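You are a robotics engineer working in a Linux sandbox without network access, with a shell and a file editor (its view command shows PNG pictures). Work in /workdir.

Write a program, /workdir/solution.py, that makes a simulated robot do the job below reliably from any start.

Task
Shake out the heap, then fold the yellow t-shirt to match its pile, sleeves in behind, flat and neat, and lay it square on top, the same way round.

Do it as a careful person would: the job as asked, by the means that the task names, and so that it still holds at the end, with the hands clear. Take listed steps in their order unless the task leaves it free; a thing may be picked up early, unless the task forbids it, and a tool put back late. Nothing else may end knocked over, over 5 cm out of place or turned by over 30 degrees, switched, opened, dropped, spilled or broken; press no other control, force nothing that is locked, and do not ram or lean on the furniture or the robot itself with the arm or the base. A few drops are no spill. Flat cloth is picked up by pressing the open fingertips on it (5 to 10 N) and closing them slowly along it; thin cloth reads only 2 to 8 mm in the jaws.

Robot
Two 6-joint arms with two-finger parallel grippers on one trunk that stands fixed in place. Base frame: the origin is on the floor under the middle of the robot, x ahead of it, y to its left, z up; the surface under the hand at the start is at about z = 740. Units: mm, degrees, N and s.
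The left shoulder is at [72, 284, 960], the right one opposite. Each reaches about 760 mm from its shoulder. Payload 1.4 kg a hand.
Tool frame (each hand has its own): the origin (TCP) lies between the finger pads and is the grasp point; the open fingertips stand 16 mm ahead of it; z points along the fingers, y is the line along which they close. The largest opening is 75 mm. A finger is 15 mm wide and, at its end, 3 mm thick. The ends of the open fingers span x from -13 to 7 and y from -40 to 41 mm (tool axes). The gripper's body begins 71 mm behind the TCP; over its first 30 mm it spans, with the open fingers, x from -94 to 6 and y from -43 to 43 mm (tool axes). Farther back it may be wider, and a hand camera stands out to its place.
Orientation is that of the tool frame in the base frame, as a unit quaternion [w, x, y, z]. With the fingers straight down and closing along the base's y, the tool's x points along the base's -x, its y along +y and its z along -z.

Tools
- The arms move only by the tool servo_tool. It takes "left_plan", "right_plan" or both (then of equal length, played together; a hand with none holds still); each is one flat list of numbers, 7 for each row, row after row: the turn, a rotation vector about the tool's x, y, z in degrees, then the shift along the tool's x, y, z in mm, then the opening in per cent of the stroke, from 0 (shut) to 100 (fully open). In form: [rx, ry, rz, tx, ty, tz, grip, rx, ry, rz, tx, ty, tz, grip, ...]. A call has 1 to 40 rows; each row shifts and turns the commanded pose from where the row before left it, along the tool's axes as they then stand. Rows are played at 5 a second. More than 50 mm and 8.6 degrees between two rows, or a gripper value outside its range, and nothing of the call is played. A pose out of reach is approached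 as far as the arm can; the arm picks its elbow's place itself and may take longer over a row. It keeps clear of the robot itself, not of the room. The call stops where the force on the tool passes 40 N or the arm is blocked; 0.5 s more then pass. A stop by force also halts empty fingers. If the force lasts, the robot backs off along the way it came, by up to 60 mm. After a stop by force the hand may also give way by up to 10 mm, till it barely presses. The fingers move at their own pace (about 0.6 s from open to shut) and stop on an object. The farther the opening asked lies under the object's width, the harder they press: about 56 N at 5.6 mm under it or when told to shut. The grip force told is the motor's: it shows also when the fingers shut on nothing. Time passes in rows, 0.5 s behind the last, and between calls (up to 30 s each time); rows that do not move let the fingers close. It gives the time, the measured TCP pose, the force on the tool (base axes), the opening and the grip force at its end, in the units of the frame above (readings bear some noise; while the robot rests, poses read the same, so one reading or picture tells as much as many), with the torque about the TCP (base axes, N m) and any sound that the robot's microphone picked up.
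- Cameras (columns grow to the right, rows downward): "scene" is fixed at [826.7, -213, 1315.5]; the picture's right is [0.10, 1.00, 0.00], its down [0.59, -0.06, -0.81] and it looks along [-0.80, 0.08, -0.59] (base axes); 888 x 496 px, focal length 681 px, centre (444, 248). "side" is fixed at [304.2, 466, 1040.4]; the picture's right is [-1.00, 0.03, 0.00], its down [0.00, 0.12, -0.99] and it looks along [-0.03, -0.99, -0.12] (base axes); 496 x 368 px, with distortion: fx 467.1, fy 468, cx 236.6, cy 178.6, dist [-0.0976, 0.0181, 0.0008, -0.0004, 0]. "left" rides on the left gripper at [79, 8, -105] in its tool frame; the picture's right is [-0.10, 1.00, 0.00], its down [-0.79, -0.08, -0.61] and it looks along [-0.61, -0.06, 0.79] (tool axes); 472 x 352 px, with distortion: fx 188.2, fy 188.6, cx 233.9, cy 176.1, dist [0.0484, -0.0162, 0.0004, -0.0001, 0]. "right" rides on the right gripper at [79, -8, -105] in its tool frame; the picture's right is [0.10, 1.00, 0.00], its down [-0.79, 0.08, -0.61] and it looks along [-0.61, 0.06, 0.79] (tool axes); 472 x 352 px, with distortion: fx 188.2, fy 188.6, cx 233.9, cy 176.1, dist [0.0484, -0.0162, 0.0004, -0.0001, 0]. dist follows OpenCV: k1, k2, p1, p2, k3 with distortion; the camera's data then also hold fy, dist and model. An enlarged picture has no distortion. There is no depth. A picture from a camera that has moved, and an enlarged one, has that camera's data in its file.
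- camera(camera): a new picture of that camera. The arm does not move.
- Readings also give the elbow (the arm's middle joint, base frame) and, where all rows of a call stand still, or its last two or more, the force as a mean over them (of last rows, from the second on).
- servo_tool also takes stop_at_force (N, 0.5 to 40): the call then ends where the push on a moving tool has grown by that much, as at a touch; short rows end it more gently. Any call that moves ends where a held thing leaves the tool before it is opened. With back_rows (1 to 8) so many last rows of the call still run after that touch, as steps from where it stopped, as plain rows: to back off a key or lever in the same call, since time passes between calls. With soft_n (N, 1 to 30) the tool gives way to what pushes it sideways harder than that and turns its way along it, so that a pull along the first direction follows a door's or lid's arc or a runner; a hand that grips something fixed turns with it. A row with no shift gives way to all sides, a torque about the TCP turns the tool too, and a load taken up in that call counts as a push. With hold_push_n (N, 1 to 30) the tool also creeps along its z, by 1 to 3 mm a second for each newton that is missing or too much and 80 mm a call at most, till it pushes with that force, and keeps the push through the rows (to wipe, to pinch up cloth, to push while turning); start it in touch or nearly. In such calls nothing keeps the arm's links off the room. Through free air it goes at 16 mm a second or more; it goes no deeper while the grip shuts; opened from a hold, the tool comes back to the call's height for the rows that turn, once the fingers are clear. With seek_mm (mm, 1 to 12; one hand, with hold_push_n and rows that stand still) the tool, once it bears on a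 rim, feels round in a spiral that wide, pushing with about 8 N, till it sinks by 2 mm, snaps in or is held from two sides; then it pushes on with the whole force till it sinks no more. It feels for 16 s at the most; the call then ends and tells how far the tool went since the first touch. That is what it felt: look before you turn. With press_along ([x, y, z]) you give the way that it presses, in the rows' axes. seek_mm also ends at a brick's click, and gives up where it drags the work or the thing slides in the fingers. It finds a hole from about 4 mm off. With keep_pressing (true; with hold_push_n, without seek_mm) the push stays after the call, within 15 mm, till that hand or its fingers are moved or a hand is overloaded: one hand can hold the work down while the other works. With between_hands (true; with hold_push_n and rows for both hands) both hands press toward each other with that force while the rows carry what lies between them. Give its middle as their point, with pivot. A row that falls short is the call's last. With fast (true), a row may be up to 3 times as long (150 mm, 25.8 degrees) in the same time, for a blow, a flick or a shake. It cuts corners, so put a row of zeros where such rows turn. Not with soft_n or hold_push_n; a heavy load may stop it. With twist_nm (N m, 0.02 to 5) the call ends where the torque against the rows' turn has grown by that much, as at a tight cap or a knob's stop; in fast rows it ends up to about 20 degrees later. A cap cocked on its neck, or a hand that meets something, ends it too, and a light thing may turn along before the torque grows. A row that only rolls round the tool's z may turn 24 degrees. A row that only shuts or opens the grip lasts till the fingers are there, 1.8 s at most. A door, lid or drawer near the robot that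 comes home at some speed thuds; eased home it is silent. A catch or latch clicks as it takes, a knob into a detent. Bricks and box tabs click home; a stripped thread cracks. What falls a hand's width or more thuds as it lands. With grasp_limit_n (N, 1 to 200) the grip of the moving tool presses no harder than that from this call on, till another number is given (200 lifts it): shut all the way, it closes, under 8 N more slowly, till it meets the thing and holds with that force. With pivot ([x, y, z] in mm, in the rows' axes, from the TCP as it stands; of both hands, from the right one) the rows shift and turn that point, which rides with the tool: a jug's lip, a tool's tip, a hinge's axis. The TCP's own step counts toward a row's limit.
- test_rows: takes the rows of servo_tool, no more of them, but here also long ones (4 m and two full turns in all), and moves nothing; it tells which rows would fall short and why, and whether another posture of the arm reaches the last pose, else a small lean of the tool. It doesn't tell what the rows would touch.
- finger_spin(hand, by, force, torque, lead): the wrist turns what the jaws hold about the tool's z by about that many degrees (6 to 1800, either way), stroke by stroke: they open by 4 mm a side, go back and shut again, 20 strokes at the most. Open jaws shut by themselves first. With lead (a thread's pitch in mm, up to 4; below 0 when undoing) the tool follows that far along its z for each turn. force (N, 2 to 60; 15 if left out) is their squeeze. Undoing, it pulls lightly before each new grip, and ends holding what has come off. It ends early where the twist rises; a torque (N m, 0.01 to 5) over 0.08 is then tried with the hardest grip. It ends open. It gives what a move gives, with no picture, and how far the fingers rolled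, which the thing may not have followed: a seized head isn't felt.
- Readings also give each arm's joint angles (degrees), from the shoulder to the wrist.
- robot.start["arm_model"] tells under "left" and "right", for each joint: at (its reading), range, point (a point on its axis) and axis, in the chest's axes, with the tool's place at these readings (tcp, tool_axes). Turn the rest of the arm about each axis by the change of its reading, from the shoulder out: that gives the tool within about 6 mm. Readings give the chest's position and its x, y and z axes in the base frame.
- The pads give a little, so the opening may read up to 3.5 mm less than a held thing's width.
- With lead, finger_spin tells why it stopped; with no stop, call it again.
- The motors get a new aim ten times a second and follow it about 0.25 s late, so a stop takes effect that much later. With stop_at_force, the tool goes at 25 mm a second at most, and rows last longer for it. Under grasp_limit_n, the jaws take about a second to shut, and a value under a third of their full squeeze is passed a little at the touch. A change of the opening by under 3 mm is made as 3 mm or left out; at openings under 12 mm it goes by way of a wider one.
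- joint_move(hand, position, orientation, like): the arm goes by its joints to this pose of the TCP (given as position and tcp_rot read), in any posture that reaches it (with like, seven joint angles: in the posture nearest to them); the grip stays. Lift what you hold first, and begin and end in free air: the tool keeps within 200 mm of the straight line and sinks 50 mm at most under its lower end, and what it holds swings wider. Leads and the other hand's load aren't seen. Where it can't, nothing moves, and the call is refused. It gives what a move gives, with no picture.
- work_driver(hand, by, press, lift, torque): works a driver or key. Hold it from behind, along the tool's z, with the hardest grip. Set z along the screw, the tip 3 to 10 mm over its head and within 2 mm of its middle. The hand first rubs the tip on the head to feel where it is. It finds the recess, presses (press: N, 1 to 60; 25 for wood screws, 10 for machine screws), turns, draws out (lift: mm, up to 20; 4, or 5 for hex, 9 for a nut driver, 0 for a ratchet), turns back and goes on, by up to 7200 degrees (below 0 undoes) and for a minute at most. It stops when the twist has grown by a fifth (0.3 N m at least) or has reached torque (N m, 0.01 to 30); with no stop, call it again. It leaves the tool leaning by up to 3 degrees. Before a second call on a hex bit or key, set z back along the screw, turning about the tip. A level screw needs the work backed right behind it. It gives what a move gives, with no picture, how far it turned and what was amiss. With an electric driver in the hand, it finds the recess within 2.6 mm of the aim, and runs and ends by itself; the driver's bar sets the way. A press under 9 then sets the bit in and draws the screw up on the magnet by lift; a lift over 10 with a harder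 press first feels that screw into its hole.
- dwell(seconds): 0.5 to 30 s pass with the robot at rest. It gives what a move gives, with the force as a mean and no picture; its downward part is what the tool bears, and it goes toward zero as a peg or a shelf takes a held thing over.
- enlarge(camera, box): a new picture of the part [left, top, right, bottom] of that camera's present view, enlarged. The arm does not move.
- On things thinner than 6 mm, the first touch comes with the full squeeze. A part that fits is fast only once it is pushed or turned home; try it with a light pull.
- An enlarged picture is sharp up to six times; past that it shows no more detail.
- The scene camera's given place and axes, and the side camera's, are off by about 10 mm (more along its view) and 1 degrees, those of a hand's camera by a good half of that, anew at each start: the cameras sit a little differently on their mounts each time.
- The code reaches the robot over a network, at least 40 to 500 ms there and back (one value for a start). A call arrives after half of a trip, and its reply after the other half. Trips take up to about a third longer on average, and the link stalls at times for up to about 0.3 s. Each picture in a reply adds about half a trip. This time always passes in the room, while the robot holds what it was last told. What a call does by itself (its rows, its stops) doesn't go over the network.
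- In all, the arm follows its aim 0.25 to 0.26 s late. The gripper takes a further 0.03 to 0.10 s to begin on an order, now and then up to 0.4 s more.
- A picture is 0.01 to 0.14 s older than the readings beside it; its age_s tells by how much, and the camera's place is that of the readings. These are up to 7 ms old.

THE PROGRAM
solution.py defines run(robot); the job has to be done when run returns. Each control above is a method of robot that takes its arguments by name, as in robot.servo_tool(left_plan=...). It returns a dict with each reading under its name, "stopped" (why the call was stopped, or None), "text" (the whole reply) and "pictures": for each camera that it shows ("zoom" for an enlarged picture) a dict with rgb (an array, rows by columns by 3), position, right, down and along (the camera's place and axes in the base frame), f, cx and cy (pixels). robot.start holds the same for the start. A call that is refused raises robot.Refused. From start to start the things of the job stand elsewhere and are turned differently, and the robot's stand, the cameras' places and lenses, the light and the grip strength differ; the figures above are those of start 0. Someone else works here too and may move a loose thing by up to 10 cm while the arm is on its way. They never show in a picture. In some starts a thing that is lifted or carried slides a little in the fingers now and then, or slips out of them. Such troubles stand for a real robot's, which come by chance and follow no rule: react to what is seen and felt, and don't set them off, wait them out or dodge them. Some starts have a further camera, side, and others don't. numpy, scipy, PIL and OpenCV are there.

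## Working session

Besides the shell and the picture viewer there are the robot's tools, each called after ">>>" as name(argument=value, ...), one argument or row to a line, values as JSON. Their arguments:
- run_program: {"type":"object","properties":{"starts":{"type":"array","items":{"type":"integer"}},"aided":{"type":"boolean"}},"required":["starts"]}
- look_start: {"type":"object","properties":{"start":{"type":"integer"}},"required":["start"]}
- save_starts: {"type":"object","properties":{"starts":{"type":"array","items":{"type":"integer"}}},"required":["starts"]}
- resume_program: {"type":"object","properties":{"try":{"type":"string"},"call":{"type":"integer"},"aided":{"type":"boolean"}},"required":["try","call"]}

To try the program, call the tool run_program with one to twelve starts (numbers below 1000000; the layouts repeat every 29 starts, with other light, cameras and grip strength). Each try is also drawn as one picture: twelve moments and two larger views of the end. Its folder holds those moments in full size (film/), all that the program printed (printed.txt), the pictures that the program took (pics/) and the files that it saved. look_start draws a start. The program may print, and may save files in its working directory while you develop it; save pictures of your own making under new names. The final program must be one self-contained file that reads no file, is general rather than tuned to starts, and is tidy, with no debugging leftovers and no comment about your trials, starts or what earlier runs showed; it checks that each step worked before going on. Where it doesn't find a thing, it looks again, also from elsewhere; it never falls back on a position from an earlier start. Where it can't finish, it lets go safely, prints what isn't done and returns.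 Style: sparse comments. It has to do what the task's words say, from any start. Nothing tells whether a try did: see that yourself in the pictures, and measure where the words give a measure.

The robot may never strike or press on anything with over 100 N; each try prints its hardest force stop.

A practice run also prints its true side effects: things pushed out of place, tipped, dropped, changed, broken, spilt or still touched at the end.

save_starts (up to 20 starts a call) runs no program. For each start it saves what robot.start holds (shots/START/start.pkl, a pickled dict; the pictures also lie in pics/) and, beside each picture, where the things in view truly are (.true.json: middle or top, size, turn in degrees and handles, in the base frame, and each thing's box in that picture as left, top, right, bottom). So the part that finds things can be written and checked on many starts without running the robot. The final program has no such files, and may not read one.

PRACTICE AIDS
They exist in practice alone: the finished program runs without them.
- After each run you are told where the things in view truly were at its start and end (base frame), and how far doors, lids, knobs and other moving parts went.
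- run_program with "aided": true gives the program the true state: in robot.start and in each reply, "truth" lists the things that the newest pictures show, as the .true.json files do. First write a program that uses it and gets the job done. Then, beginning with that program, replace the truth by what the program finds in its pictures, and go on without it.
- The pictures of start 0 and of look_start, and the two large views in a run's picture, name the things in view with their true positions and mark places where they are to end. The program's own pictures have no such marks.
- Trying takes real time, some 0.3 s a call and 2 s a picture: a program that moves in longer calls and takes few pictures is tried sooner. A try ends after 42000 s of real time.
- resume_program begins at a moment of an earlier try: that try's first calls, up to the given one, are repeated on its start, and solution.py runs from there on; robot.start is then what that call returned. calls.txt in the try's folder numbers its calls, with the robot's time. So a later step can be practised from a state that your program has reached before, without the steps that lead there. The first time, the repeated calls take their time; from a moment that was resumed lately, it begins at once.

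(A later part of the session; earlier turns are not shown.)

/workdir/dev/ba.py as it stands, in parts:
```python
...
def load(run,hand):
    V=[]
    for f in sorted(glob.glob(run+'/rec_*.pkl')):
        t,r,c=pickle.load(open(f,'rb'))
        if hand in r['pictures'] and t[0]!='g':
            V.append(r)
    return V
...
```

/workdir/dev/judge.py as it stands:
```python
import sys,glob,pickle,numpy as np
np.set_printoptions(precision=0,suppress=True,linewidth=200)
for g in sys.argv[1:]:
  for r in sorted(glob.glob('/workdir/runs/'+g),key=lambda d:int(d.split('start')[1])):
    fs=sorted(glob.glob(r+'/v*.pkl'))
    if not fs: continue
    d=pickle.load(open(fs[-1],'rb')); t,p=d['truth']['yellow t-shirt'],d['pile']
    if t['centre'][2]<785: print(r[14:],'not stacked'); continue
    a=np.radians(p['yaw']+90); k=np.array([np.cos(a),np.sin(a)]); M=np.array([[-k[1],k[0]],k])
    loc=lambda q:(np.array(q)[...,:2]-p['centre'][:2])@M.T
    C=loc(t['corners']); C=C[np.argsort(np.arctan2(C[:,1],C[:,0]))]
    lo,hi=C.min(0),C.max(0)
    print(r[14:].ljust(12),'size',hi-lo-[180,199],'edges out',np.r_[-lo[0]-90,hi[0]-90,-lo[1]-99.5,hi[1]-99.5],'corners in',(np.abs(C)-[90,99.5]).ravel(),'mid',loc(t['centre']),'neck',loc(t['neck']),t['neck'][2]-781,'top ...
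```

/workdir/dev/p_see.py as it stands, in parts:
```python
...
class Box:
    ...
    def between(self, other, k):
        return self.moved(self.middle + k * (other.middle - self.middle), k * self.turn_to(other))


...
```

```bash
cd /workdir/dev && python3 judge.py '077_*'; for d in ../runs/077_*; do echo "== $d"; grep -h "FAILED\|GAVE\|END\|!!\|CLOSE\| pack " $d/log.txt | cut -c1-200; done
```

```text
077_start51  size [5. 6.] edges out [ 6. -1.  9. -2.] corners in [-10.   9.  -1. -19. -25.  -2.   6. -37.] mid [ -6. -12.] neck [-26.  86.] 2.0 top 35.0 0.29
077_start52  size [ 10. -10.] edges out [ 10.   0.  -1. -10.] corners in [ -1.  -1.   0. -10.  -6. -10.  10. -47.] mid [  1. -15.] neck [-16.  85.] 9.0 top 34.0 0.3
077_start53  size [ 10. -19.] edges out [ -9.  20.   4. -24.] corners in [ -9.  -9.  11.   4.  20. -36. -24. -24.] mid [ 17. -19.] neck [10. 83.] 6.0 top 35.0 0.3
077_start54 not stacked
077_start56  size [  1. -17.] edges out [  8.  -7. -10.  -7.] corners in [  8. -10.  -7. -11. -11.  -7.   8. -44.] mid [ -2. -12.] neck [-24.  82.] 8.0 top 36.0 0.3
077_start58  size [ 0. -3.] edges out [ 10. -10.   6.  -8.] corners in [ 10.   6. -10.  -6. -33.  -8.  -9. -19.] mid [-11. -21.] neck [-23.  79.] 9.0 top 37.0 0.3
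077_start59  size [ -3. -25.] edges out [  0.  -4.   2. -27.] corners in [  0.  -6.  -5.   2.  -4. -37.  -6. -27.] mid [  0. -18.] neck [-5. 82.] 2.0 top 34.0 0.28
077_start74  size [  6. -10.] edges out [ 18. -12. -16.   7.] corners in [  3. -16. -12. -39. -24.   7.  18. -15.] mid [-9.  9.] neck [-31. 108.] -2.0 top 38.0 0.29
077_start75  size [ 20. -23.] edges out [  6.  14.  -0. -22.] corners in [  6. -17.   0.  -0.  14. -22.  -2. -30.] mid [  4. -11.] neck [-8. 83.] 7.0 top 32.0 0.31
077_start77  size [ 8. -2.] edges out [-15.  23. -11.   9.] corners in [-15. -27.  23. -11.  14.  -3. -53.   9.] mid [24. -6.] neck [33. 72.] 9.0 top 37.0 0.31
077_start78  size [ -3. -16.] edges out [  3.  -5.  -7. -10.] corners in [ -4. -12.  -5.  -7. -15. -10.   3. -31.] mid [  1. -10.] neck [-1. 83.] 3.0 top 38.0 0.29
077_start79  size [ -1. -17.] edges out [ -7.   6.   1. -19.] corners in [-10.  -8. -12.   1.   6. -19.  -7. -42.] mid [  5. -15.] neck [-1. 75.] 8.0 top 38.0 0.28
== ../runs/077_start51
    pack 0.95 [-2. -9.] 234 [-10.   9.]
   !! call 297 servo_tool stopped: stopped in row 5 (right hand): the force on the tool changed by as much as was asked; the commanded pose now lies on the row's line, as far along as the tool got
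   !! call 326 servo_tool stopped: stopped in row 9 (right hand): the force on the tool changed by as much as was asked; the commanded pose now lies on the row's line, as far along as the tool got
END 485.4 home [461. 522.] pile [492. 525.] 10.393112182617188 [167. 199.] [189. 178.]
== ../runs/077_start52
    pack 0.94 [13.  1.] 198 [-5.  5.]
END 406.6 home [501. 532.] pile [496. 563.] -21.866371154785156 [160. 191.] [179. 183.]
== ../runs/077_start53
    pack 0.93 [11. -0.] 201 [-9. -5.]
END 503.1 home [440. 549.] pile [446. 545.] 1.5481643676757812 [163. 192.] [203. 188.]
== ../runs/077_start54
    pack 0.97 [ 6. -2.] 131 [5. 0.]
    FAILED the cloth is not where it was seen
    FAILED the cloth is not where it was seen
    FAILED the cloth is not where it was seen
    GAVE UP the folded shirt does not lie square on its pile
END 616.2 home [474. 613.] pile [482. 607.] -2.8829574584960653 [167. 199.] [167. 190.]
== ../runs/077_start56
    pack 0.94 [ 8. -6.] 166 [-7.  4.]
END 418.0 home [438. 562.] pile [461. 587.] -16.568153381347656 [164. 197.] [185. 192.]
== ../runs/077_start58
    pack 0.92 [19. -7.] 230 [4. 5.]
END 552.5 home [465. 643.] pile [474. 675.] -5.9175529479980185 [167. 198.] [223. 206.]
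== ../runs/077_start59
    pack 0.97 [ 5. -9.] 198 [-12.  -1.]
END 458.3 home [486. 610.] pile [497. 629.] 1.2676696777343466 [162. 193.] [190. 187.]
== ../runs/077_start74
    pack 0.94 [ 7. -0.] 234 [-8.  8.]
   !! call 324 servo_tool stopped: stopped in row 12 (right hand): the force on the tool changed by as much as was asked; the commanded pose now lies on the row's line, as far along as the tool got
END 547.4 home [406. 684.] pile [413. 686.] -4.184913635253906 [164. 194.] [180. 198.]
== ../runs/077_start75
    pack 0.95 [17.  1.] 236 [-5. -2.]
END 437.9 home [466. 532.] pile [459. 532.] 7.206056594848633 [162. 188.] [188. 182.]
== ../runs/077_start77
    pack 0.93 [13.  6.] 136 [4. 9.]
END 499.7 home [377. 685.] pile [402. 663.] 8.130104064941435 [163. 191.] [210. 211.]
== ../runs/077_start78
    pack 0.95 [12. -3.] 185 [-8. -3.]
END 366.1 home [444. 500.] pile [434. 504.] 8.186656951904325 [160. 191.] [191. 186.]
== ../runs/077_start79
    pack 0.97 [-5. -1.] 244 [-4.  3.]
   !! call 336 servo_tool stopped: stopped in row 9 (right hand): the force on the tool changed by as much as was asked; the commanded pose now lies on the row's line, as far along as the tool got
END 491.8 home [333. 652.] pile [364. 676.] -15.116512298583984 [162. 193.] [186. 187.]
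```

```bash
cd /workdir/runs && echo 51; grep -n "" 077_start51/log.txt | sed -n '1,8p' | cut -c1-190; grep -n "" 077_start51/log.txt | awk '/ pack /{f=1} f' | cut -c1-190 | grep -v "behind\|aim\|pressed\|closed"
```

```text
51
1:== cal #43 t=48 real 118 top 852.0 open 0.21
2:== find #47 t=67 real 133 top 852.0 open 0.21 (457, 547, 56) (453, 538, 58)
3:    box [461. 522.] theta 53 [167. 199.] fill 0.94
4:== shirt #53 t=72 real 138 top 852.0 open 0.21
5:    fit 15.94 88.31 20.0 0.22 False [ 31. 411.] [98. 20.] 17.56
6:    aim left [-1. 24.] 0.94 [ 1. -3. 10.]
7:    aim right [1. 1.] 0.97 [ 0. -2.  4.]
8:pressed  #57 t=77.6 l uv [181. 396. 745.] err [-5. 14. 24.] F [-0.  1.  6.] open 25.8 st [18. -0. -0.]
130:    pack 0.95 [-2. -9.] 234 [-10.   9.]
131:== find #242 t=321 real 2317 top 782.0 open 0.27 (457, 547, 56) (453, 538, 58)
132:    box [458. 517.] theta 55 [166. 196.] fill 0.95
133:on pile  #244 t=325.2 r uv [429. 503. 780.] err [17.  5. 41.] F [2. 0. 2.] open 0.0 st [58.  0. 90.]
134:drawn    #246 t=328.4 r uv [328. 432. 778.] err [20. 18. 40.] F [1. 1. 4.] open 0.0 st [58.  0. 90.]
135:== find #251 t=334 real 2334 top 782.0 open 0.27 (356, 476, 54) (352, 467, 56)
136:    box [351. 450.] theta 54 [163. 192.] fill 0.95
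137:    push [  1  54 180] [503. 503.] 147.68
139:pushed   #254 t=352.2 r uv [509. 388. 752.] err [ 3. -3.  8.] F [-1.  0.  0.] open 0.0 st [57. -2. 90.]
140:== find #259 t=358 real 2450 top 782.0 open 0.27 (522, 518, 139) (529, 506, 140)
141:    box [525. 490.] theta 137 [163. 181.] fill 0.95
142:    push [ 2 54 60] [581. 471.] 168.8
144:pushed   #262 t=368.0 r uv [465. 439. 746.] err [-2.  3.  3.] F [-2. -0.  0.] open 0.0 st [54.  3. 90.]
145:== find #267 t=374 real 2469 top 782.0 open 0.27 (564, 513, 149) (571, 508, 150)
146:    box [569. 485.] theta 151 [163. 177.] fill 0.96
147:on pile  #269 t=377.9 r uv [519. 466. 783.] err [15.  1. 40.] F [ 0. -0.  1.] open 0.0 st [58.  0. 90.]
148:drawn    #271 t=382.8 r uv [262. 423. 777.] err [22.  9. 35.] F [2. 1. 3.] open 0.0 st [58.  0. 90.]
149:== find #276 t=388 real 2488 top 782.0 open 0.27 (310, 466, 149) (318, 461, 150)
150:    box [310. 442.] theta 147 [163. 179.] fill 0.96
151:== find #280 t=392 real 2492 top 782.0 open 0.27 (310, 466, 149) (318, 461, 150)
152:    box [ 73. 459.] theta 168 [179. 189.] fill 0.94
159:pinched  #286 t=400.4 l uv [129. 390. 754.] err [ 0. -2. -5.] F [ 0. -1.  0.] open 2.4 st [ 32.   6. -25.]
160:pinched  #286 t=400.4 r uv [147. 506. 753.] err [ 1. -7. -5.] F [ 1. -1.  0.] open 3.7 st [-12.  10.  49.]
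161:    held at [-74. -72.] [ 61. -63.]
162:laid     #287 t=405.1 l uv [336. 353. 811.] err [-1.  3.  8.] F [1. 1. 1.] open 2.4 st [ 50.  -0. -27.]
163:laid     #287 t=405.1 r uv [403. 462. 803.] err [-3.  3.  0.] F [-2. -1.  1.] open 3.2 st [29. 12. 47.]
164:== find #294 t=412 real 2747 top 816.0 open 0.29 (310, 466, 149) (318, 461, 150)
165:    box [311. 438.] theta 152 [173. 190.] fill 0.94
166:    push [  1 -54 135] [431. 479.] 81.79
168:   !! call 297 servo_tool stopped: stopped in row 5 (right hand): the force on the tool changed by as much as was asked; the commanded pose now lies on the row's line, as far along as th
169:pushed   #298 t=420.5 r uv [230. 386. 747.] err [ 0. -0.  0.] F [-1.  0.  0.] open 0.0 st [ 32. -16. -90.]
170:== find #303 t=426 real 2771 top 816.0 open 0.3 (313, 470, 146) (321, 462, 147)
171:    box [313. 439.] theta 61 [189. 176.] fill 0.92
172:== find #307 t=429 real 2774 top 816.0 open 0.3 (313, 470, 146) (321, 462, 147)
173:    box [314. 440.] theta 60 [190. 172.] fill 0.94
174:    push [  0 -54  90] [391. 482.] 13.29
176:pushed   #310 t=442.0 r uv [270. 517. 745.] err [-4. -2.  0.] F [-1. -0. -0.] open 0.0 st [ 39.   8. -90.]
177:== find #315 t=448 real 2915 top 816.0 open 0.29 (376, 494, 111) (374, 482, 115)
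178:    box [374. 466.] theta 27 [188. 173.] fill 0.96
179:    push [  0  18 120] [466. 542.] 47.44
181:pushed   #318 t=458.7 r uv [398. 455. 745.] err [-2. -3.  3.] F [-7. -4.  5.] open 0.0 st [ 48.  -6. -90.]
182:== find #323 t=464 real 3031 top 816.0 open 0.3 (471, 542, 114) (470, 529, 119)
183:    box [474. 515.] theta 33 [187. 176.] fill 0.96
184:    push [ 0 54 30] [494. 538.] 48.56
186:   !! call 326 servo_tool stopped: stopped in row 9 (right hand): the force on the tool changed by as much as was asked; the commanded pose now lies on the row's line, as far along as th
187:pushed   #327 t=473.3 r uv [447. 425. 746.] err [ 0. -0. -0.] F [-1. -1.  1.] open 0.0 st [ 52.  -5. -90.]
188:== find #332 t=479 real 3071 top 816.0 open 0.29 (488, 552, 124) (491, 537, 129)
189:    box [492. 525.] theta 42 [189. 178.] fill 0.94
190:END 485.4 home [461. 522.] pile [492. 525.] 10.393112182617188 [167. 199.] [189. 178.]
```

```bash
cd /workdir/runs && echo 54;  grep -n "" 077_start54/log.txt | awk '/ pack /{f=1} f' | cut -c1-190 | grep -v "behind\|pressed\|closed" | head -50; ls 077_start54/pics | tail -50 | tr '\n' ' '; cat ../dev/tp.py ../dev/stage.py ../dev/last.py ../dev/ld.py
```

```text
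54
117:    pack 0.97 [ 6. -2.] 131 [5. 0.]
118:== find #233 t=362 real 2530 top 779.0 open 0.3 (462, 624, 56) (460, 614, 59)
119:    box [475. 614.] theta 55 [168. 198.] fill 0.94
120:on pile  #235 t=367.4 r uv [444. 594. 777.] err [15.  6. 38.] F [-0.  0.  3.] open 0.0 st [58.  0. 90.]
121:drawn    #237 t=372.1 r uv [311. 443. 771.] err [18. 20. 33.] F [1. 2. 3.] open 0.0 st [58.  0. 90.]
122:== find #242 t=378 real 2551 top 779.0 open 0.3 (333, 472, 50) (325, 461, 52)
123:    box [338. 470.] theta 49 [167. 192.] fill 0.95
124:    push [  1  54 180] [494. 510.] 143.12
126:pushed   #245 t=397.8 r uv [491. 395. 749.] err [ 1. -4.  7.] F [-1. -1.  0.] open 0.0 st [55. -2. 90.]
127:== find #250 t=404 real 2706 top 779.0 open 0.3 (486, 491, 140) (494, 479, 141)
128:    box [501. 481.] theta 138 [167. 184.] fill 0.96
129:    push [ 2 54 60] [558. 463.] 169.4
131:pushed   #253 t=415.5 r uv [442. 432. 748.] err [-3.  3.  6.] F [-2. -0.  1.] open 0.0 st [52.  4. 90.]
132:== find #258 t=422 real 2721 top 779.0 open 0.3 (516, 486, 150) (520, 482, 150)
133:    box [532. 479.] theta 148 [167. 185.] fill 0.96
134:    push [ 2 54 45] [575. 470.] 171.57
136:pushed   #261 t=432.5 r uv [467. 435. 756.] err [ 1.  4. 15.] F [-2.  0.  0.] open 0.0 st [54.  2. 90.]
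137:== find #266 t=439 real 2735 top 779.0 open 0.3 (549, 478, 164) (552, 481, 163)
138:    box [561. 476.] theta 163 [164. 182.] fill 0.96
139:on pile  #268 t=444.4 r uv [510. 460. 779.] err [15.  5. 37.] F [-1. -1.  2.] open 0.0 st [58.  0. 90.]
140:drawn    #270 t=449.9 r uv [246. 442. 770.] err [17.  6. 29.] F [2. 1. 3.] open 0.0 st [58.  0. 90.]
141:== find #275 t=456 real 2759 top 779.0 open 0.3 (286, 460, 167) (289, 463, 165)
142:    box [299. 461.] theta 164 [166. 180.] fill 0.97
143:== find #279 t=461 real 2763 top 779.0 open 0.3 (286, 460, 167) (289, 463, 165)
144:    box [ 80. 471.] theta 151 [184. 194.] fill 0.98
145:    aim left [1. 1.] 0.98 [-2.  1.  3.]
146:    aim right [1. 7.] 0.38 [ 5. -1.  5.]
147:    FAILED the cloth is not where it was seen
148:== find #291 t=480 real 2776 top 779.0 open 0.3 (286, 460, 167) (289, 463, 165)
149:    box [299. 460.] theta 164 [165. 182.] fill 0.97
150:== find #295 t=485 real 2780 top 779.0 open 0.3 (286, 460, 167) (289, 463, 165)
151:    box [ 80. 471.] theta 152 [184. 194.] fill 0.98
152:    aim left [1. 1.] 0.98 [ 1. -2.  2.]
153:    aim right [4. 7.] 0.38 [1. 1. 6.]
154:    FAILED the cloth is not where it was seen
155:== find #307 t=504 real 2794 top 779.0 open 0.3 (286, 460, 167) (289, 463, 165)
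156:    box [299. 460.] theta 164 [165. 182.] fill 0.97
157:== find #311 t=509 real 2798 top 779.0 open 0.3 (286, 460, 167) (289, 463, 165)
158:    box [ 80. 470.] theta 151 [184. 194.] fill 0.98
159:    aim left [4. 1.] 0.97 [-1. -0.  5.]
160:    aim right [1. 7.] 0.4 [ 2. -2.  7.]
161:    FAILED the cloth is not where it was seen
162:== find #323 t=528 real 2813 top 779.0 open 0.3 (286, 460, 167) (289, 463, 165)
163:    box [299. 460.] theta 164 [165. 182.] fill 0.97
164:    GAVE UP the folded shirt does not lie square on its pile
165:    push [  1 -54 150] [424. 522.] 85.49
167:pushed   #330 t=551.1 r uv [336. 576. 747.] err [-2. -0.  5.] F [-0. -1.  0.] open 0.0 st [ 48.   9. -90.]
168:== find #335 t=558 real 2885 top 779.0 open 0.3 (407, 525, 88) (409, 524, 86)
169:    box [416. 521.] theta 87 [163. 186.] fill 0.96
170:    push [  0 -27 120] [462. 630.] 55.57
320_right.json 320_right.png 322_left.json 322_left.png 323_right.json 323_right.png 331_right.json 331_right.png 333_right.json 333_right.png 335_right.json 335_right.png 337_right.json 337_right.png 339_left.json 339_left.png 340_right.json 340_right.png 348_right.json 348_right.png 350_right.json 350_right.png 352_right.json 352_right.png 354_right.json 354_right.png 356_left.json 356_left.png 357_right.json 357_right.png 365_right.json 365_right.png 367_right.json 367_right.png 378_right.json 378_right.png 380_right.json 380_right.png 386_right.json 386_right.png 388_right.json 388_right.png 395_right.json 395_right.png 397_right.json 397_right.png 403_right.json 403_right.png 405_right.json 405_right.png from ld import *
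# tp.py 'glob,glob' cols height [half] [scale]: top views centred on the true pile or shirt
fs=[f for p in sys.argv[1].split(',') for f in sorted(glob.glob('/workdir/runs/'+p+'*.pkl'))]
ims=[]; h=int(sys.argv[4]) if len(sys.argv)>4 else 170; s=float(sys.argv[5]) if len(sys.argv)>5 else 1
for f in fs:
    d=load(f); t=d['truth'].get('yellow t-shirt')
    c=uv(t['centre']).round()
    im,pt=tmosaic(d['views'][int(os.environ['ONE']):][:1] if 'ONE' in os.environ else d['views'],int(c[0]-h),int(c[0]+h),int(c[1]-h),int(c[1]+h),s,740+float(sys.argv[3]))
    if d['pile']:
        k=toward(d['pile']['yaw']+90); P=np.array(d['pile']['centre'][:2])
        cv2.polylines(im,[np.array([pt(P+k*a*99.5+left_of(k)*b*90) for a,b in((1,1),(1,-1),(-1,-1),(-1,1))])],True,(0,0,255))
    cv2.polylines(im,[np.array([pt(p) for p in t['corners']])],True,(255,0,0))
    for k,c in enumerate(t['own_corners']+[t['neck']]): cv2.circle(im,pt(c),3,[(255,0,0),(255,0,0),(0,0,255),(0,0,255),(255,0,255)][k],-1)
    cv2.putText(im,f.split('runs/')[-1][:-4],(3,14),0,.5,(255,0,0),1)
    cv2.putText(im,'%s top %s'%(t['lies_open'],t['top_z']),(3,30),0,.45,(255,255,255),1)
    ims.append(im)
sheet(ims,int(sys.argv[2]),'a')
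# stage.py 'TRYGLOB' marker offset [kind]: names of the view files that many looks before (<=0) or after (>0) the first log line with the marker
import sys,glob,re
out=[]
for d in sorted(glob.glob('/workdir/runs/'+sys.argv[1]),key=lambda d:int(d.split('start')[1])):
    L=open(d+'/log.txt').read().split('\n')
    for spec in sys.argv[2:]:
        mark,off=spec.rsplit(':',1); off=int(off)
        ks=[i for i,l in enumerate(L) if re.search(mark,l)]
        if not ks: continue
        vs=[(i,re.match(r'== (\w+) #(\d+)',l)) for i,l in enumerate(L) if l.startswith('== ')]
        c=[m for i,m in vs if i>ks[0]][off-1:off] if off>0 else [m for i,m in vs if i<ks[0]][::-1][-off:1-off]
        out+=['%s/v%03d'%(d.split('/')[-1],int(m.group(2))) for m in c]
print(','.join(out))
import sys,glob
print(','.join(sorted(glob.glob(d+'/v*.pkl'))[-1].split('runs/')[1][:-9] for d in sorted(glob.glob('/workdir/runs/'+sys.argv[1]),key=lambda d:int(d.split('start')[1])) if glob.glob(d+'/v*.pkl') and 'find' in sorted(glob.glob(d+'/v*.pkl'))[-1]))
import pickle,glob,os,sys
import numpy as np, cv2
from vis import sheet
src=''.join(open('/workdir/dev/'+f).read() for f in ('p_geo.py','p_rig.py','p_see.py','p_hands.py','p_job.py') if os.path.exists('/workdir/dev/'+f))
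exec(compile(src,'lib','exec'))
np.set_printoptions(precision=1,suppress=True,linewidth=200)
def tab(u,v,z=740): return np.array([(u+v)/2**.5,(u-v)/2**.5,z])
def uv(p):
    p=np.array(p,float); return np.r_[(p[0]+p[1])/2**.5,(p[0]-p[1])/2**.5,p[2:]]
def load(f):
    d=pickle.load(open(f,'rb'))
    cal={}
    for h,c in d['cal'].items():
        cal[h]=Calibration(h); cal[h].__dict__.update(c)
        if 'gripper' in c: cal[h].clear=ndimage.binary_erosion(~c['gripper'],iterations=4)
    V=[]
    old=cal['right'].x[12]>.2 and 'gripper' in d['cal']['right']
    if old:
        X=pickle.load(open('/workdir/dev/newcal.pkl','rb'))[int(f.split('start')[1].split('/')[0])]
        for h in cal: cal[h].x=X[h]
    for x in d['views']:
        v=View.__new__(View); v.__dict__.update(x); V.append(v)
        if old: cal[v.hand].correct(v)
        if not hasattr(v,'clear'):
            v.clear=cal[v.hand].clear
    for v in V:
        if getattr(v,'colour',None) is None: v.colour=table_colour([w for w in V if w.hand==v.hand],v.clear) if not any(getattr(w,'colour',None) is not None and w.hand==v.hand for w in V) else [w.colour for w in V if getattr(w,'colour',None) is not None and w.hand==v.hand][0]
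    d['views']=V; d['cal']=cal
    return d
def tmosaic(views,u0=-250,u1=620,v0=280,v1=980,s=1.5,z=743):
    # table frame picture: u to the left, v upward (as the robot sees it)
    Vv,U=np.meshgrid(np.arange(v1,v0,-s),np.arange(u1,u0,-s),indexing='ij')
    P=np.stack([(U+Vv)/2**.5,(U-Vv)/2**.5,U*0+z],-1)
    out=np.zeros(U.shape+(3,),np.float32); W=np.zeros(U.shape,np.float32)
    for v in views:
        px=v.project(P).astype(np.float32)
        im=cv2.remap(v.rgb,px[...,0],px[...,1],cv2.INTER_LINEAR).astype(np.float32)
        ok=cv2.remap(v.clear.astype(np.uint8),px[...,0],px[...,1],cv2.INTER_NEAREST)>0
        d=P-v.p; r=np.linalg.norm(d,axis=-1)
        w=ok*((-d[...,2]/r)**2*400/r*(v.K[0,0]/188)**.3)**20
        out+=im*w[...,None]; W+=w
    im=(out/np.maximum(W,1e-30)[...,None]).astype(np.uint8)
    def pt(p):
        q=uv(p); return int((u1-q[0])/s),int((v1-q[1])/s)
    for u in range(int(np.ceil(u0/100))*100,u1,100):
        c=int((u1-u)/s); im[::6,c:c+1]=(255,255,255); cv2.putText(im,str(u),(c,im.shape[0]-3),0,.4,(255,0,0))
    for v in range(int(np.ceil(v0/100))*100,v1,100):
        r=int((v1-v)/s); im[r:r+1,::6]=(255,255,255); cv2.putText(im,str(v),(0,r),0,.4,(255,0,0))
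    return im,pt
def drawn(f,truth=True,**kw):
    d=load(f); im,pt=tmosaic(d['views'],**kw)
    t=d['truth'].get('yellow t-shirt')
    if truth and t and 'own_corners' in t:
        for k,c in enumerate(t['own_corners']+[t['neck']]): cv2.circle(im,pt(c),3,[(255,0,0),(255,0,0),(0,0,255),(0,0,255),(255,0,255)][k],-1)
    cv2.putText(im,f.split('runs/')[-1][:-4],(3,14),0,.5,(255,0,0),1)
    return im

def uvview(img,u0=-250,u1=620,v0=280,v1=980,s=1.5):
    Vv,U=np.meshgrid(np.arange(v1,v0,-s),np.arange(u1,u0,-s),indexing='ij')
    P=(np.stack([(U+Vv)/2**.5,(U-Vv)/2**.5],-1)-ORIGIN)/CELL
    im=cv2.remap(np.clip(img,0,255).astype(np.uint8),P[...,1].astype(np.float32),P[...,0].astype(np.float32),cv2.INTER_LINEAR)
    def pt(p):
        q=uv(p); return int((u1-q[0])/s),int((v1-q[1])/s)
    return im,pt
def edge(m): return m&~ndimage.binary_erosion(m)
def T(u,v): return tab(u,v)[:2]
```

```bash
cd /workdir/dev && ls ../runs/077_start54/pics | grep png | awk -F_ '$1>=276 && $1<=290' | tr '\n' ' '; python3 - <<'E'
import cv2,numpy as np
d='/workdir/runs/077_start54/pics/'
import glob
fs=[f for f in sorted(glob.glob(d+'*.png')) if 276<=int(f.split('/')[-1][:3])<=284]
ims=[cv2.imread(f) for f in fs][:4]
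cv2.imwrite('/workdir/v/a.jpg',np.vstack([np.hstack(ims[:2]),np.hstack(ims[2:4])]))
E
```

```text
277_right.png 279_right.png 287_right.png 289_right.png Traceback (most recent call last):
  File "<stdin>", line 6, in <module>
    return _nx.concatenate(arrs, 1, dtype=dtype, casting=casting)
           ~~~~~~~~~~~~~~~^^^^^^^^^^^^^^^^^^^^^^^^^^^^^^^^^^^^^^^
ValueError: need at least one array to concatenate
```

View /workdir/v/a.jpg

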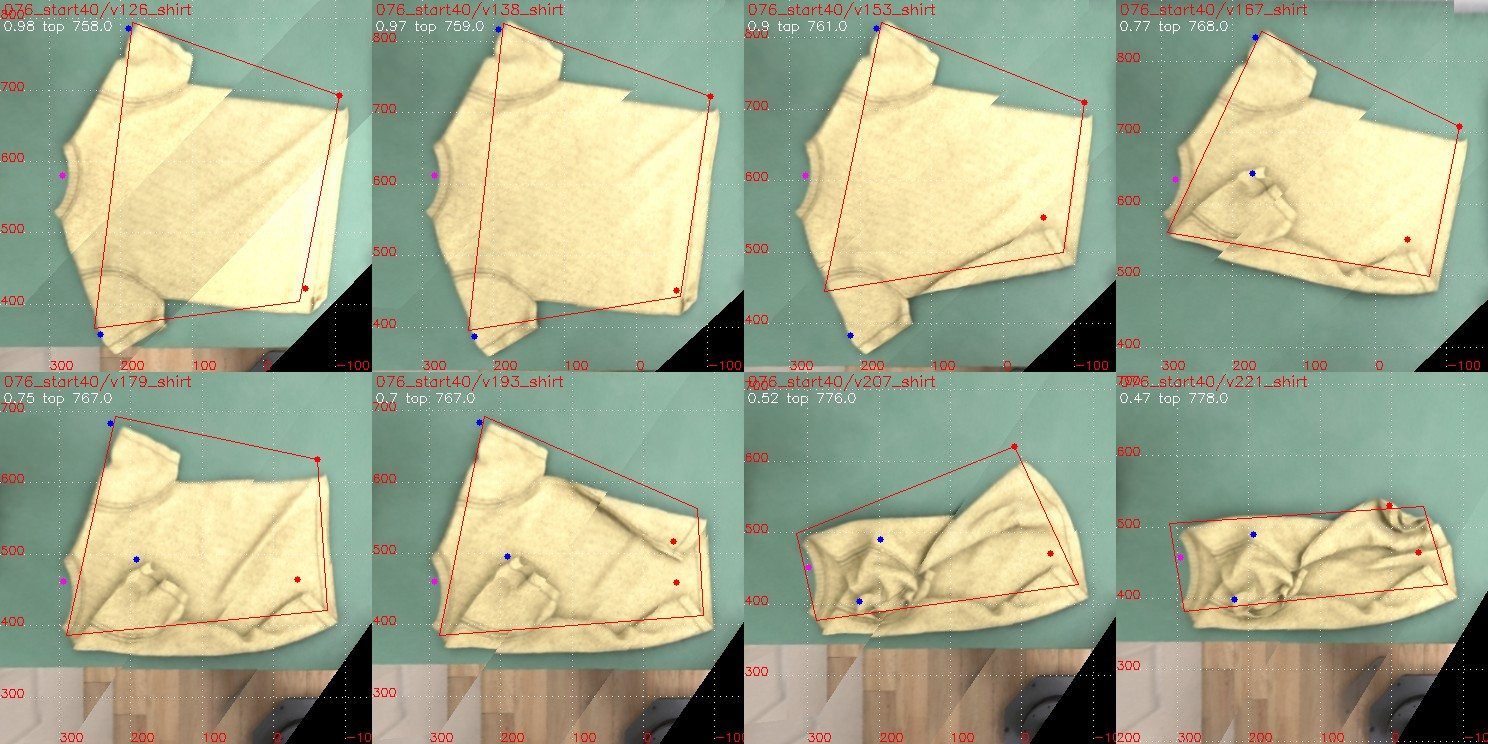

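```bash
cd /workdir/dev && ls ../runs/077_start54/pics | grep png | awk -F_ '$1>=276 && $1<=330' | tr '\n' ' '; python3 - <<'E'
import cv2,numpy as np
d='/workdir/runs/077_start54/pics/'
import glob
fs=sorted(glob.glob(d+'*.png'))
k=[i for i,f in enumerate(fs) if f.endswith('322_left.png')][0]
ims=[cv2.imread(f) for f in fs[k-2:k+2]]
cv2.imwrite('/workdir/v/a.jpg',np.vstack([np.hstack(ims[:2]),np.hstack(ims[2:4])]))
E
```

```text
277_right.png 279_right.png 287_right.png 289_right.png 295_right.png 297_right.png 304_right.png 306_right.png 314_right.png 316_right.png 318_right.png 320_right.png 322_left.png 323_right.png 
```

View /workdir/v/a.jpg

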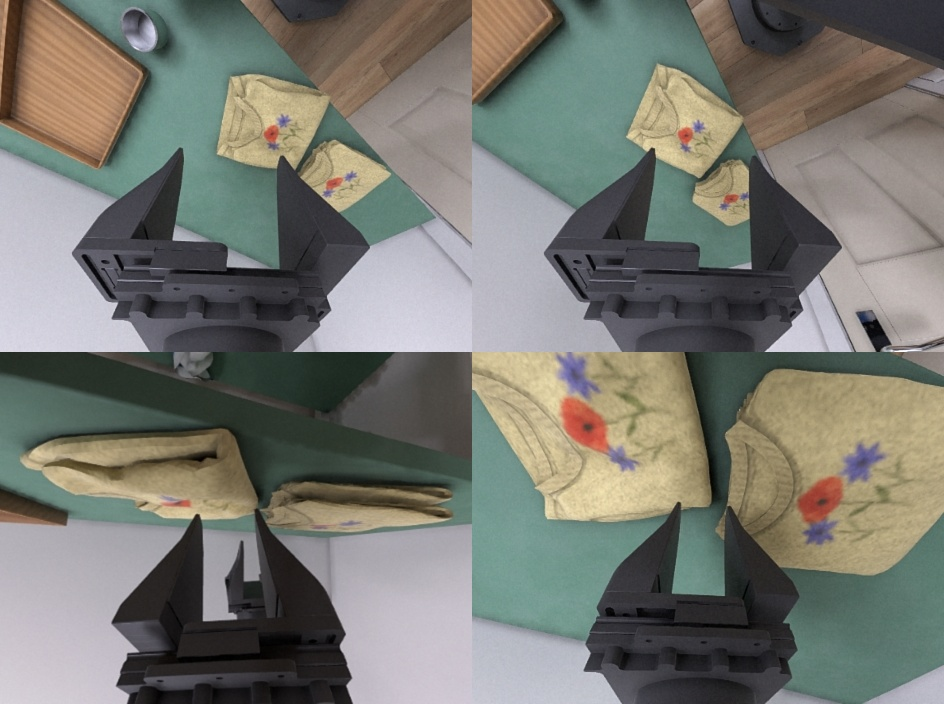

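```bash
cd /workdir/dev && sed -n '100,118p' ../runs/077_start54/log.txt | cut -c1-170; python3 tp.py '077_start54/v22,077_start54/v242,077_start54/v275,077_start54/v279' 3 28 300 1.2
```

```text
== shirt #209 t=324 real 2272 top 773.0 open 0.52
    side 1.0 0 0 -9623.74 [ 71.  86.  98. 101.] [313. 483.] [-100.   -7.]
    box [109. 470.] theta 356 [179. 382.] fill 0.97
    aim left [3. 3.] 0.97 [-1.  0.  1.]
    aim right [ 3. -6.] 0.95 [-2. -1.  2.]
pressed  #213 t=332.3 l uv [276. 408. 755.] err [-2. 20. 31.] F [ 1. -1.  4.] open 25.8 st [44.  1. -1.]
pressed  #213 t=332.3 r uv [284. 526. 746.] err [ 6.  8. 22.] F [2. 0. 8.] open 38.4 st [   1.    7. -103.]
closed   #214 t=334.1 l uv [270. 411. 754.] err [ 2. 24. 34.] F [ 1. -2.  5.] open 1.9 st [44.  1. -1.]
closed   #214 t=334.1 r uv [278. 524. 744.] err [16. 12. 21.] F [0. 0. 7.] open 2.0 st [   1.    7. -102.]
pinched  #215 t=335.2 l uv [269. 405. 757.] err [ 1.  5. -0.] F [ 1. -0.  2.] open 1.9 st [44.  1. -1.]
pinched  #215 t=335.2 r uv [265. 516. 754.] err [-5. -0. -2.] F [-2.  0. -0.] open 2.0 st [   2.    7. -102.]
    half 380.43 [392. 559.] [394. 558.] [81. -5.] (31, 419) (44, 538)
halved   #216 t=340.1 l uv [ 16. 418. 768.] err [0. 3. 8.] F [ 1. -1.  1.] open 1.9 st [48.  0. 13.]
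halved   #216 t=340.1 r uv [ 40. 539. 765.] err [2. 3. 5.] F [ 1. -1.  2.] open 2.0 st [  16.   24. -104.]
== shirt #225 t=353 real 2522 top 779.0 open 0.3
== find #229 t=357 real 2526 top 779.0 open 0.3 (460, 614, 59) (462, 624, 56)
    box [ 60. 483.] theta 173 [189. 193.] fill 0.97
    pack 0.97 [ 6. -2.] 131 [5. 0.]
== find #233 t=362 real 2530 top 779.0 open 0.3 (462, 624, 56) (460, 614, 59)
```

View /workdir/v/a.jpg

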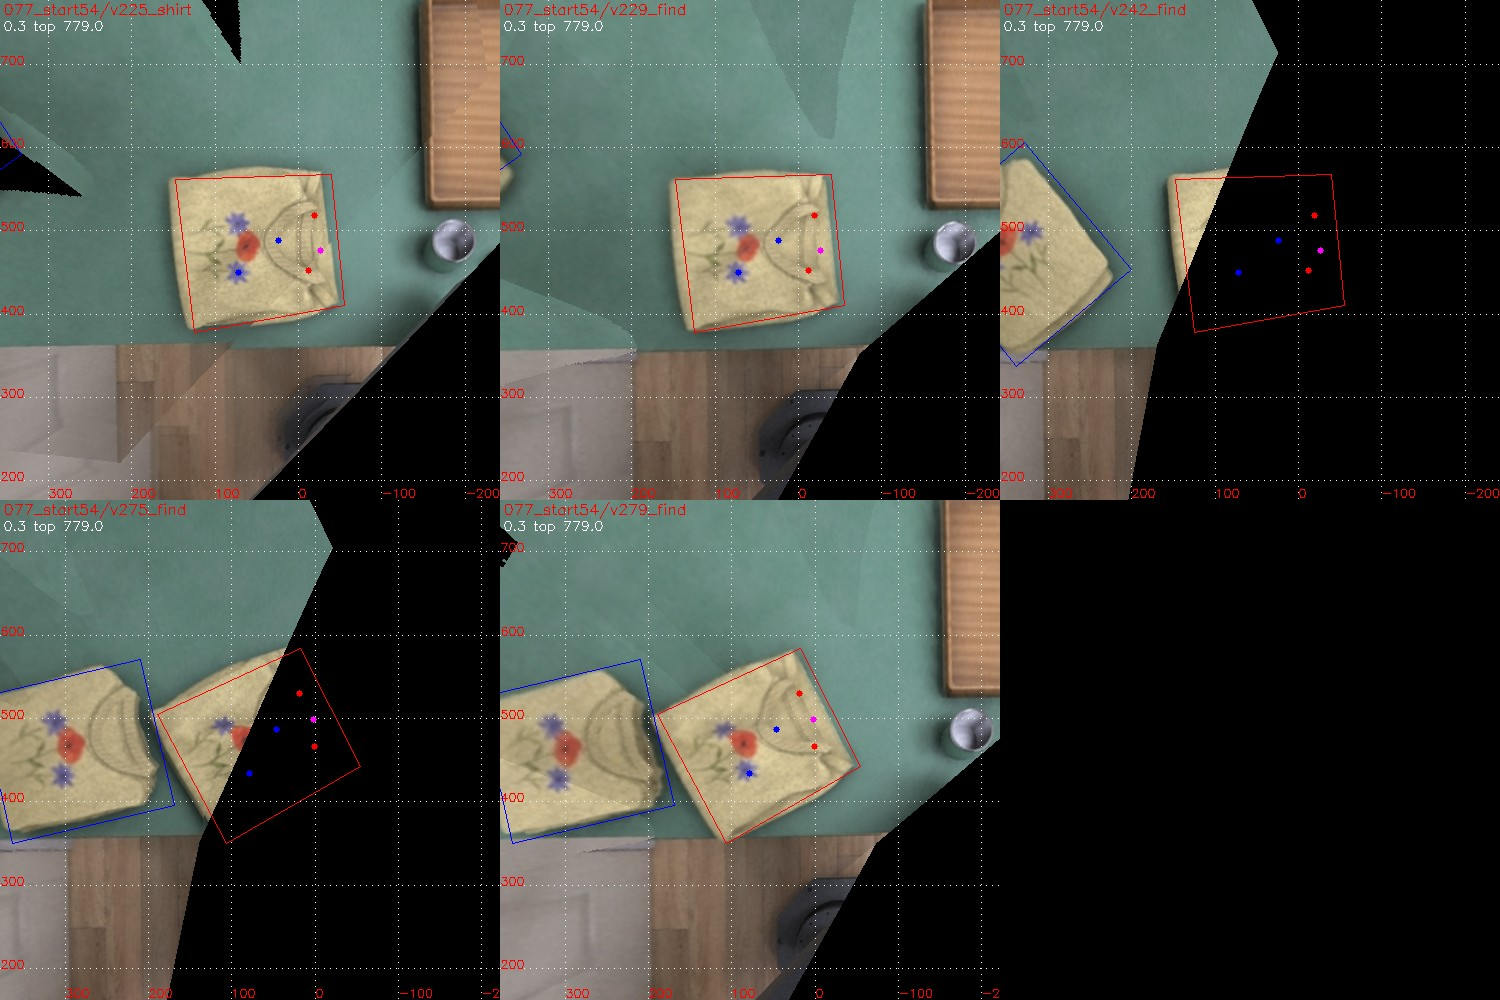

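```bash
cd /workdir/dev && cat > graze.py <<'E'
import sys,glob,pickle,re,numpy as np
np.set_printoptions(precision=0,suppress=True,linewidth=200)
uv=lambda p:np.array([p[0]+p[1],p[0]-p[1]])/2**.5
for g in sys.argv[1:]:
  for r in sorted(glob.glob('/workdir/runs/'+g)):
    L=open(r+'/log.txt').read().split('\n'); k=max([i for i,l in enumerate(L) if l.startswith('halved')],default=None)
    if k is None: continue
    prev=None; between=[]
    for l in L[k:]:
        if 'held at [' in l: break
        m=re.match(r'== find #(\d+)',l)
        if m:
            t=pickle.load(open(r+'/v%03d_find.pkl'%int(m.group(1)),'rb'))['truth']['yellow t-shirt']
            P=np.array([uv(p) for p in t['own_corners']+[t['neck'],t['centre']]])
            if prev is not None and np.abs(P-prev).max()>3: print(r[14:],m.group(1),'moved',(P-prev)[-2:].ravel(),'from',prev[-1]); print('\n'.join('     '+b[:120] for b in between))
            prev=P; between=[]
        else: between.append(l)
E
python3 graze.py '067_*' '076_*' '077_*'
```

```text
076_start33 242 moved [33. 30. 25.  1.] from [ 81. 484.]
         box [353. 467.] theta 63 [164. 190.] fill 0.95
         push [  1  54 165] [489. 530.] 149.54
     behind   #236 t=370.9 r uv [221. 465. 750.] err [-1.  2.  3.] F [-1. -0.  1.] open 0.0 st [33. 20. 90.]
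     pushed   #237 t=384.2 r uv [498. 416. 750.] err [ 1. -4.  7.] F [-1. -0.  0.] open 0.0 st [57. -2. 90.]
077_start54 250 moved [ 28.  23.  20. -14.] from [ 58. 477.]
         box [338. 470.] theta 49 [167. 192.] fill 0.95
         push [  1  54 180] [494. 510.] 143.12
     behind   #244 t=383.6 r uv [207. 501. 752.] err [-2.  1.  5.] F [-1.  0. -0.] open 0.0 st [33. 25. 90.]
     pushed   #245 t=397.8 r uv [491. 395. 749.] err [ 1. -4.  7.] F [-1. -1.  0.] open 0.0 st [55. -2. 90.]
```

```bash
cd /workdir/dev && cat > drift.py <<'E'
import sys,glob,pickle,re,numpy as np
np.set_printoptions(precision=0,suppress=True,linewidth=200)
for g in sys.argv[1:]:
  for r in sorted(glob.glob('/workdir/runs/'+g)):
    L=open(r+'/log.txt').read().split('\n'); k=max([i for i,l in enumerate(L) if 'held at [' in l],default=None)
    if k is None: continue
    out=[]; push=''; prev=None
    for l in L[k:]:
        m=re.match(r'== find #(\d+)',l)
        if ' push ' in l: push=re.search(r'\[.*?\]',l).group(0)
        if m:
            d=pickle.load(open(r+'/v%03d_find.pkl'%int(m.group(1)),'rb')); t,p=d['truth']['yellow t-shirt'],d['pile']
            a=np.radians(p['yaw']+90); kk=np.array([np.cos(a),np.sin(a)]); M=np.array([[-kk[1],kk[0]],kk])
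            loc=lambda q:(np.array(q)[...,:2]-p['centre'][:2])@M.T
            C=loc(t['corners']); C=C[np.argsort(np.arctan2(C[:,1],C[:,0]))]
            now=np.r_[loc(t['centre']),loc(t['neck']),np.degrees(np.arctan2(*(C[1]-C[0])[::-1]))]
            if prev is None: out.append('mid,neck,turn %s'%now)
            elif np.abs(now-prev)[:4].max()>2: out.append('%s %s'%(push,now-prev))
            prev=now
    print(r[14:],*out,sep=' | ')
E
python3 drift.py '067_*' '076_*' '077_*'
```

```text
067_start29 | mid,neck,turn [  1. -12.  -5.  74.   1.] | [  1 -54  75] [ 1.  2. -0.  3.  0.]
067_start31 | mid,neck,turn [ -1. -14.   1.  78.  -0.]
067_start32 | mid,neck,turn [  1. -10. -11.  81.  -2.]
067_start35 | mid,neck,turn [  7. -14.  27.  74.   2.]
067_start37 | mid,neck,turn [ 21. -11.  22.  76.   1.]
067_start38 | mid,neck,turn [ 8. -6.  0. 95. -6.]
067_start39 | mid,neck,turn [ 12. -16.  25.  81.  -4.]
067_start42 | mid,neck,turn [ -1. -12.  -9.  66.  -1.]
067_start44 | mid,neck,turn [-12. -14. -29.  82.   6.] | [  1 -54 105] [ 1.  3.  1.  3. -1.]
067_start45 | mid,neck,turn [ 11. -11.  -2.  84.   1.] | [  1 -54 135] [ 1.  3.  0.  2. -0.]
067_start48 | mid,neck,turn [ 1.  1.  2. 87. -7.] | [  1 -45  90] [ 2.  1.  3.  1. -0.]
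067_start50 | mid,neck,turn [  2.  -2. -17.  79.   8.]
076_start30 | mid,neck,turn [  2.   6.  -3. 108.  -1.] | [  1 -54  90] [ 1.  1.  3.  2. -1.] | [  1 -45 150] [ 0.  1. -2.  2.  0.]
076_start33 | mid,neck,turn [  4. -17.  -1.  67.  -1.]
076_start34 | mid,neck,turn [ -2. -13.   0.  80.  -2.] | [  1 -45 150] [ 0.  1.  2.  0. -0.]
076_start36 | mid,neck,turn [ 8. -9.  0. 88. -1.]
076_start40 | mid,neck,turn [-20. -13.  -1.  74.   4.]
076_start41 | mid,neck,turn [  0. -11. -17.  79.   3.]
076_start43 | mid,neck,turn [ -7. -17. -33.  76.   0.] | [  1 -36 225] [ 2.  2.  2.  3. -2.]
076_start46 | mid,neck,turn [-7. -0. -8. 85.  5.]
076_start47 | mid,neck,turn [ -2. -13. -19.  75.   2.]
076_start55 | mid,neck,turn [ -1. -11.  18.  82.  -2.]
076_start57 | mid,neck,turn [  4. -10. -26.  88.   5.]
077_start51 | mid,neck,turn [ -7. -13. -25.  87.   8.]
077_start52 | mid,neck,turn [ -0. -16. -15.  85.   3.]
077_start53 | mid,neck,turn [ 16. -19.  11.  82.  -5.]
077_start56 | mid,neck,turn [ -2. -13. -24.  80.   1.]
077_start58 | mid,neck,turn [ -6. -18. -11.  82.  -2.] | [  1 -45 150] [-1. -1. -2. -0.  4.] | [  1 -45 150] [ -5.  -2. -11.  -3.   2.]
077_start59 | mid,neck,turn [ -1. -18.  -5.  81.  -2.]
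077_start74 | mid,neck,turn [ -7.   9. -25. 108.   7.]
077_start75 | mid,neck,turn [  4. -12.  -8.  82.  -5.]
077_start77 | mid,neck,turn [22. -6. 34. 74. -6.] | [  1 -54  90] [ 5.  2.  6.  1. -0.] | [ 0 -9 30] [-4. -2. -8. -3.  1.]
077_start78 | mid,neck,turn [  0. -12.  -2.  81.  -0.] | [  1 -54 150] [ 1.  2.  1.  2. -1.]
077_start79 | mid,neck,turn [  5. -16.   0.  74.  -4.]
```

```bash
cd /workdir/dev && python3 tp.py $(python3 stage.py '077_start*' 'held at \[:1') 4 62 135 0.7; for d in ../runs/077_*; do echo $d; grep -B9 -A4 "held at \[" $d/log.txt | grep "box\|aim\|held\|laid" | cut -c1-110; done
```

```text
../runs/077_start51
    box [ 73. 459.] theta 168 [179. 189.] fill 0.94
    aim left [ 1. 13.] 0.98 [ 0. -1.  8.]
    aim right [3. 6.] 0.98 [1. 0. 5.]
    held at [-74. -72.] [ 61. -63.]
laid     #287 t=405.1 l uv [336. 353. 811.] err [-1.  3.  8.] F [1. 1. 1.] open 2.4 st [ 50.  -0. -27.]
laid     #287 t=405.1 r uv [403. 462. 803.] err [-3.  3.  0.] F [-2. -1.  1.] open 3.2 st [29. 12. 47.]
    box [311. 438.] theta 152 [173. 190.] fill 0.94
../runs/077_start52
    box [ 64. 476.] theta 178 [190. 188.] fill 0.94
    aim left [-1.  4.] 0.97 [ 1. -4. 10.]
    aim right [1. 7.] 0.98 [2. 0. 3.]
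    held at [-80. -71.] [ 69. -66.]
laid     #276 t=360.4 l uv [355. 377. 805.] err [-2.  5.  9.] F [-1. -0.  0.] open 6.2 st [ 42.  -0. -16.]
laid     #276 t=360.4 r uv [398. 518. 797.] err [-2. -1.  1.] F [-2. -1.  2.] open 6.5 st [31.  9. 58.]
    box [311. 469.] theta 163 [186. 189.] fill 0.94
../runs/077_start53
    box [ 66. 489.] theta 186 [190. 187.] fill 0.93
    aim left [-1.  1.] 0.98 [ 3. -0. 10.]
    aim right [0. 8.] 0.98 [ 2. -1.  3.]
    held at [-75. -66.] [ 70. -72.]
laid     #284 t=437.4 l uv [367. 453. 812.] err [-4.  6. 13.] F [-0. -0.  1.] open 7.3 st [42. -0. -2.]
laid     #284 t=437.4 r uv [387. 597. 806.] err [-1. -1.  8.] F [-3. -3.  1.] open 4.6 st [36.  9. 64.]
    box [309. 536.] theta 176 [191. 188.] fill 0.94
../runs/077_start54
../runs/077_start56
    box [ 58. 529.] theta 184 [188. 187.] fill 0.94
    aim left [-1.  7.] 0.97 [-2.  1.  7.]
    aim right [ 0. 14.] 0.96 [ 4. -2.  2.]
    held at [-76. -70.] [ 73. -67.]
laid     #277 t=371.8 l uv [368. 480. 810.] err [-6.  3. 10.] F [-1.  1.  1.] open 8.6 st [42. -0.  9.]
laid     #277 t=371.8 r uv [365. 634. 805.] err [-4.  1.  6.] F [-3. -2.  1.] open 3.5 st [37. 10. 67.]
    box [299. 544.] theta 182 [180. 185.] fill 0.95
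../runs/077_start58
    box [ 52. 459.] theta 172 [201. 187.] fill 0.92
    aim left [1. 4.] 0.98 [ 0. -2.  8.]
    aim right [4. 7.] 0.96 [ 4. -1.  5.]
    held at [-89. -73.] [ 73. -67.]
laid     #290 t=480.5 l uv [329. 338. 803.] err [-2.  4.  7.] F [-0.  1.  1.] open 8.2 st [ 38.  -0. -13.]
laid     #290 t=480.5 r uv [383. 495. 800.] err [-1.  5.  5.] F [-4. -1.  2.] open 7.5 st [25.  6. 57.]
    box [292. 441.] theta 161 [199. 191.] fill 0.93
../runs/077_start59
    box [ 32. 472.] theta 209 [184. 181.] fill 0.96
    aim left [ 0. -3.] 0.97 [ 1. -7. 13.]
    aim right [-1.  4.] 0.98 [ 2. -1.  4.]
    held at [-75. -72.] [ 68. -67.]
laid     #279 t=404.9 l uv [338. 551. 812.] err [-7.  3. 13.] F [0. 0. 2.] open 7.7 st [57. -0. 19.]
laid     #279 t=404.9 r uv [286. 682. 805.] err [-0. -4.  5.] F [-0. -1.  1.] open 5.0 st [25.  0. 79.]
    box [249. 593.] theta 201 [181. 191.] fill 0.96
../runs/077_start74
    box [ 59. 525.] theta 180 [187. 190.] fill 0.94
    aim left [ 4. -4.] 0.96 [ 1. -4.  5.]
    aim right [0. 6.] 0.98 [ 4. -5.  2.]
    held at [-77. -70.] [ 65. -66.]
laid     #306 t=478.0 l uv [372. 439. 807.] err [-3.  3. 11.] F [-0. -1. -0.] open 8.1 st [42.  0. -7.]
laid     #306 t=478.0 r uv [383. 589. 805.] err [-3.  2.  9.] F [-1. -2. -0.] open 3.5 st [35. 10. 61.]
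    box [310. 526.] theta 173 [178. 191.] fill 0.94
../runs/077_start75
    box [ 69. 464.] theta 180 [195. 187.] fill 0.95
    aim left [0. 3.] 0.98 [ 3. -3. 10.]
    aim right [0. 6.] 0.98 [-1. -4.  4.]
    held at [-82. -68.] [ 70. -70.]
laid     #257 t=386.9 l uv [379. 387. 808.] err [-4.  3. 10.] F [-1. -0.  1.] open 3.7 st [42. -0.  2.]
laid     #257 t=386.9 r uv [391. 541. 805.] err [-2.  3.  6.] F [-1.  0. -0.] open 7.0 st [30. 10. 70.]
    box [315. 472.] theta 176 [190. 185.] fill 0.95
../runs/077_start77
    box [ 66. 515.] theta 180 [191. 195.] fill 0.93
    aim left [-1.  1.] 0.97 [0. 2. 3.]
    aim right [-1. 13.] 0.97 [ 1. -1.  7.]
    held at [-72. -69.] [ 74. -68.]
laid     #302 t=395.3 l uv [358. 437. 810.] err [-7.  5. 11.] F [-0.  1.  1.] open 4.0 st [ 42.  -0. -14.]
laid     #302 t=395.3 r uv [398. 586. 803.] err [-4.  3.  4.] F [-2. -1.  1.] open 4.0 st [38.  9. 55.]
    box [309. 537.] theta 163 [200. 191.] fill 0.93
../runs/077_start78
    box [ 58. 476.] theta 173 [189. 184.] fill 0.95
    aim left [3. 0.] 0.98 [1. 1. 4.]
    aim right [6. 6.] 0.98 [ 2. -2.  7.]
    held at [-72. -68.] [ 66. -65.]
laid     #259 t=333.0 l uv [341. 370. 804.] err [-3.  5.  6.] F [-0.  1. -1.] open 8.0 st [ 42.  -0. -23.]
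laid     #259 t=333.0 r uv [396. 500. 800.] err [-4.  1.  3.] F [-4. -1.  0.] open 4.9 st [29.  8. 53.]
    box [304. 470.] theta 158 [189. 184.] fill 0.95
../runs/077_start79
    box [ 54. 529.] theta 192 [172. 188.] fill 0.97
    aim left [3. 0.] 0.98 [ 3. -2.  8.]
    aim right [-1.  7.] 0.97 [ 6. -5.  7.]
    held at [-69. -68.] [ 55. -65.]
laid     #318 t=444.4 l uv [371. 522. 809.] err [-3.  4. 11.] F [-1. -3.  1.] open 7.1 st [49.  0. 11.]
laid     #318 t=444.4 r uv [358. 652. 808.] err [-2.  4. 10.] F [0. 1. 0.] open 4.4 st [38. 14. 66.]
    box [296. 585.] theta 182 [175. 188.] fill 0.96
```

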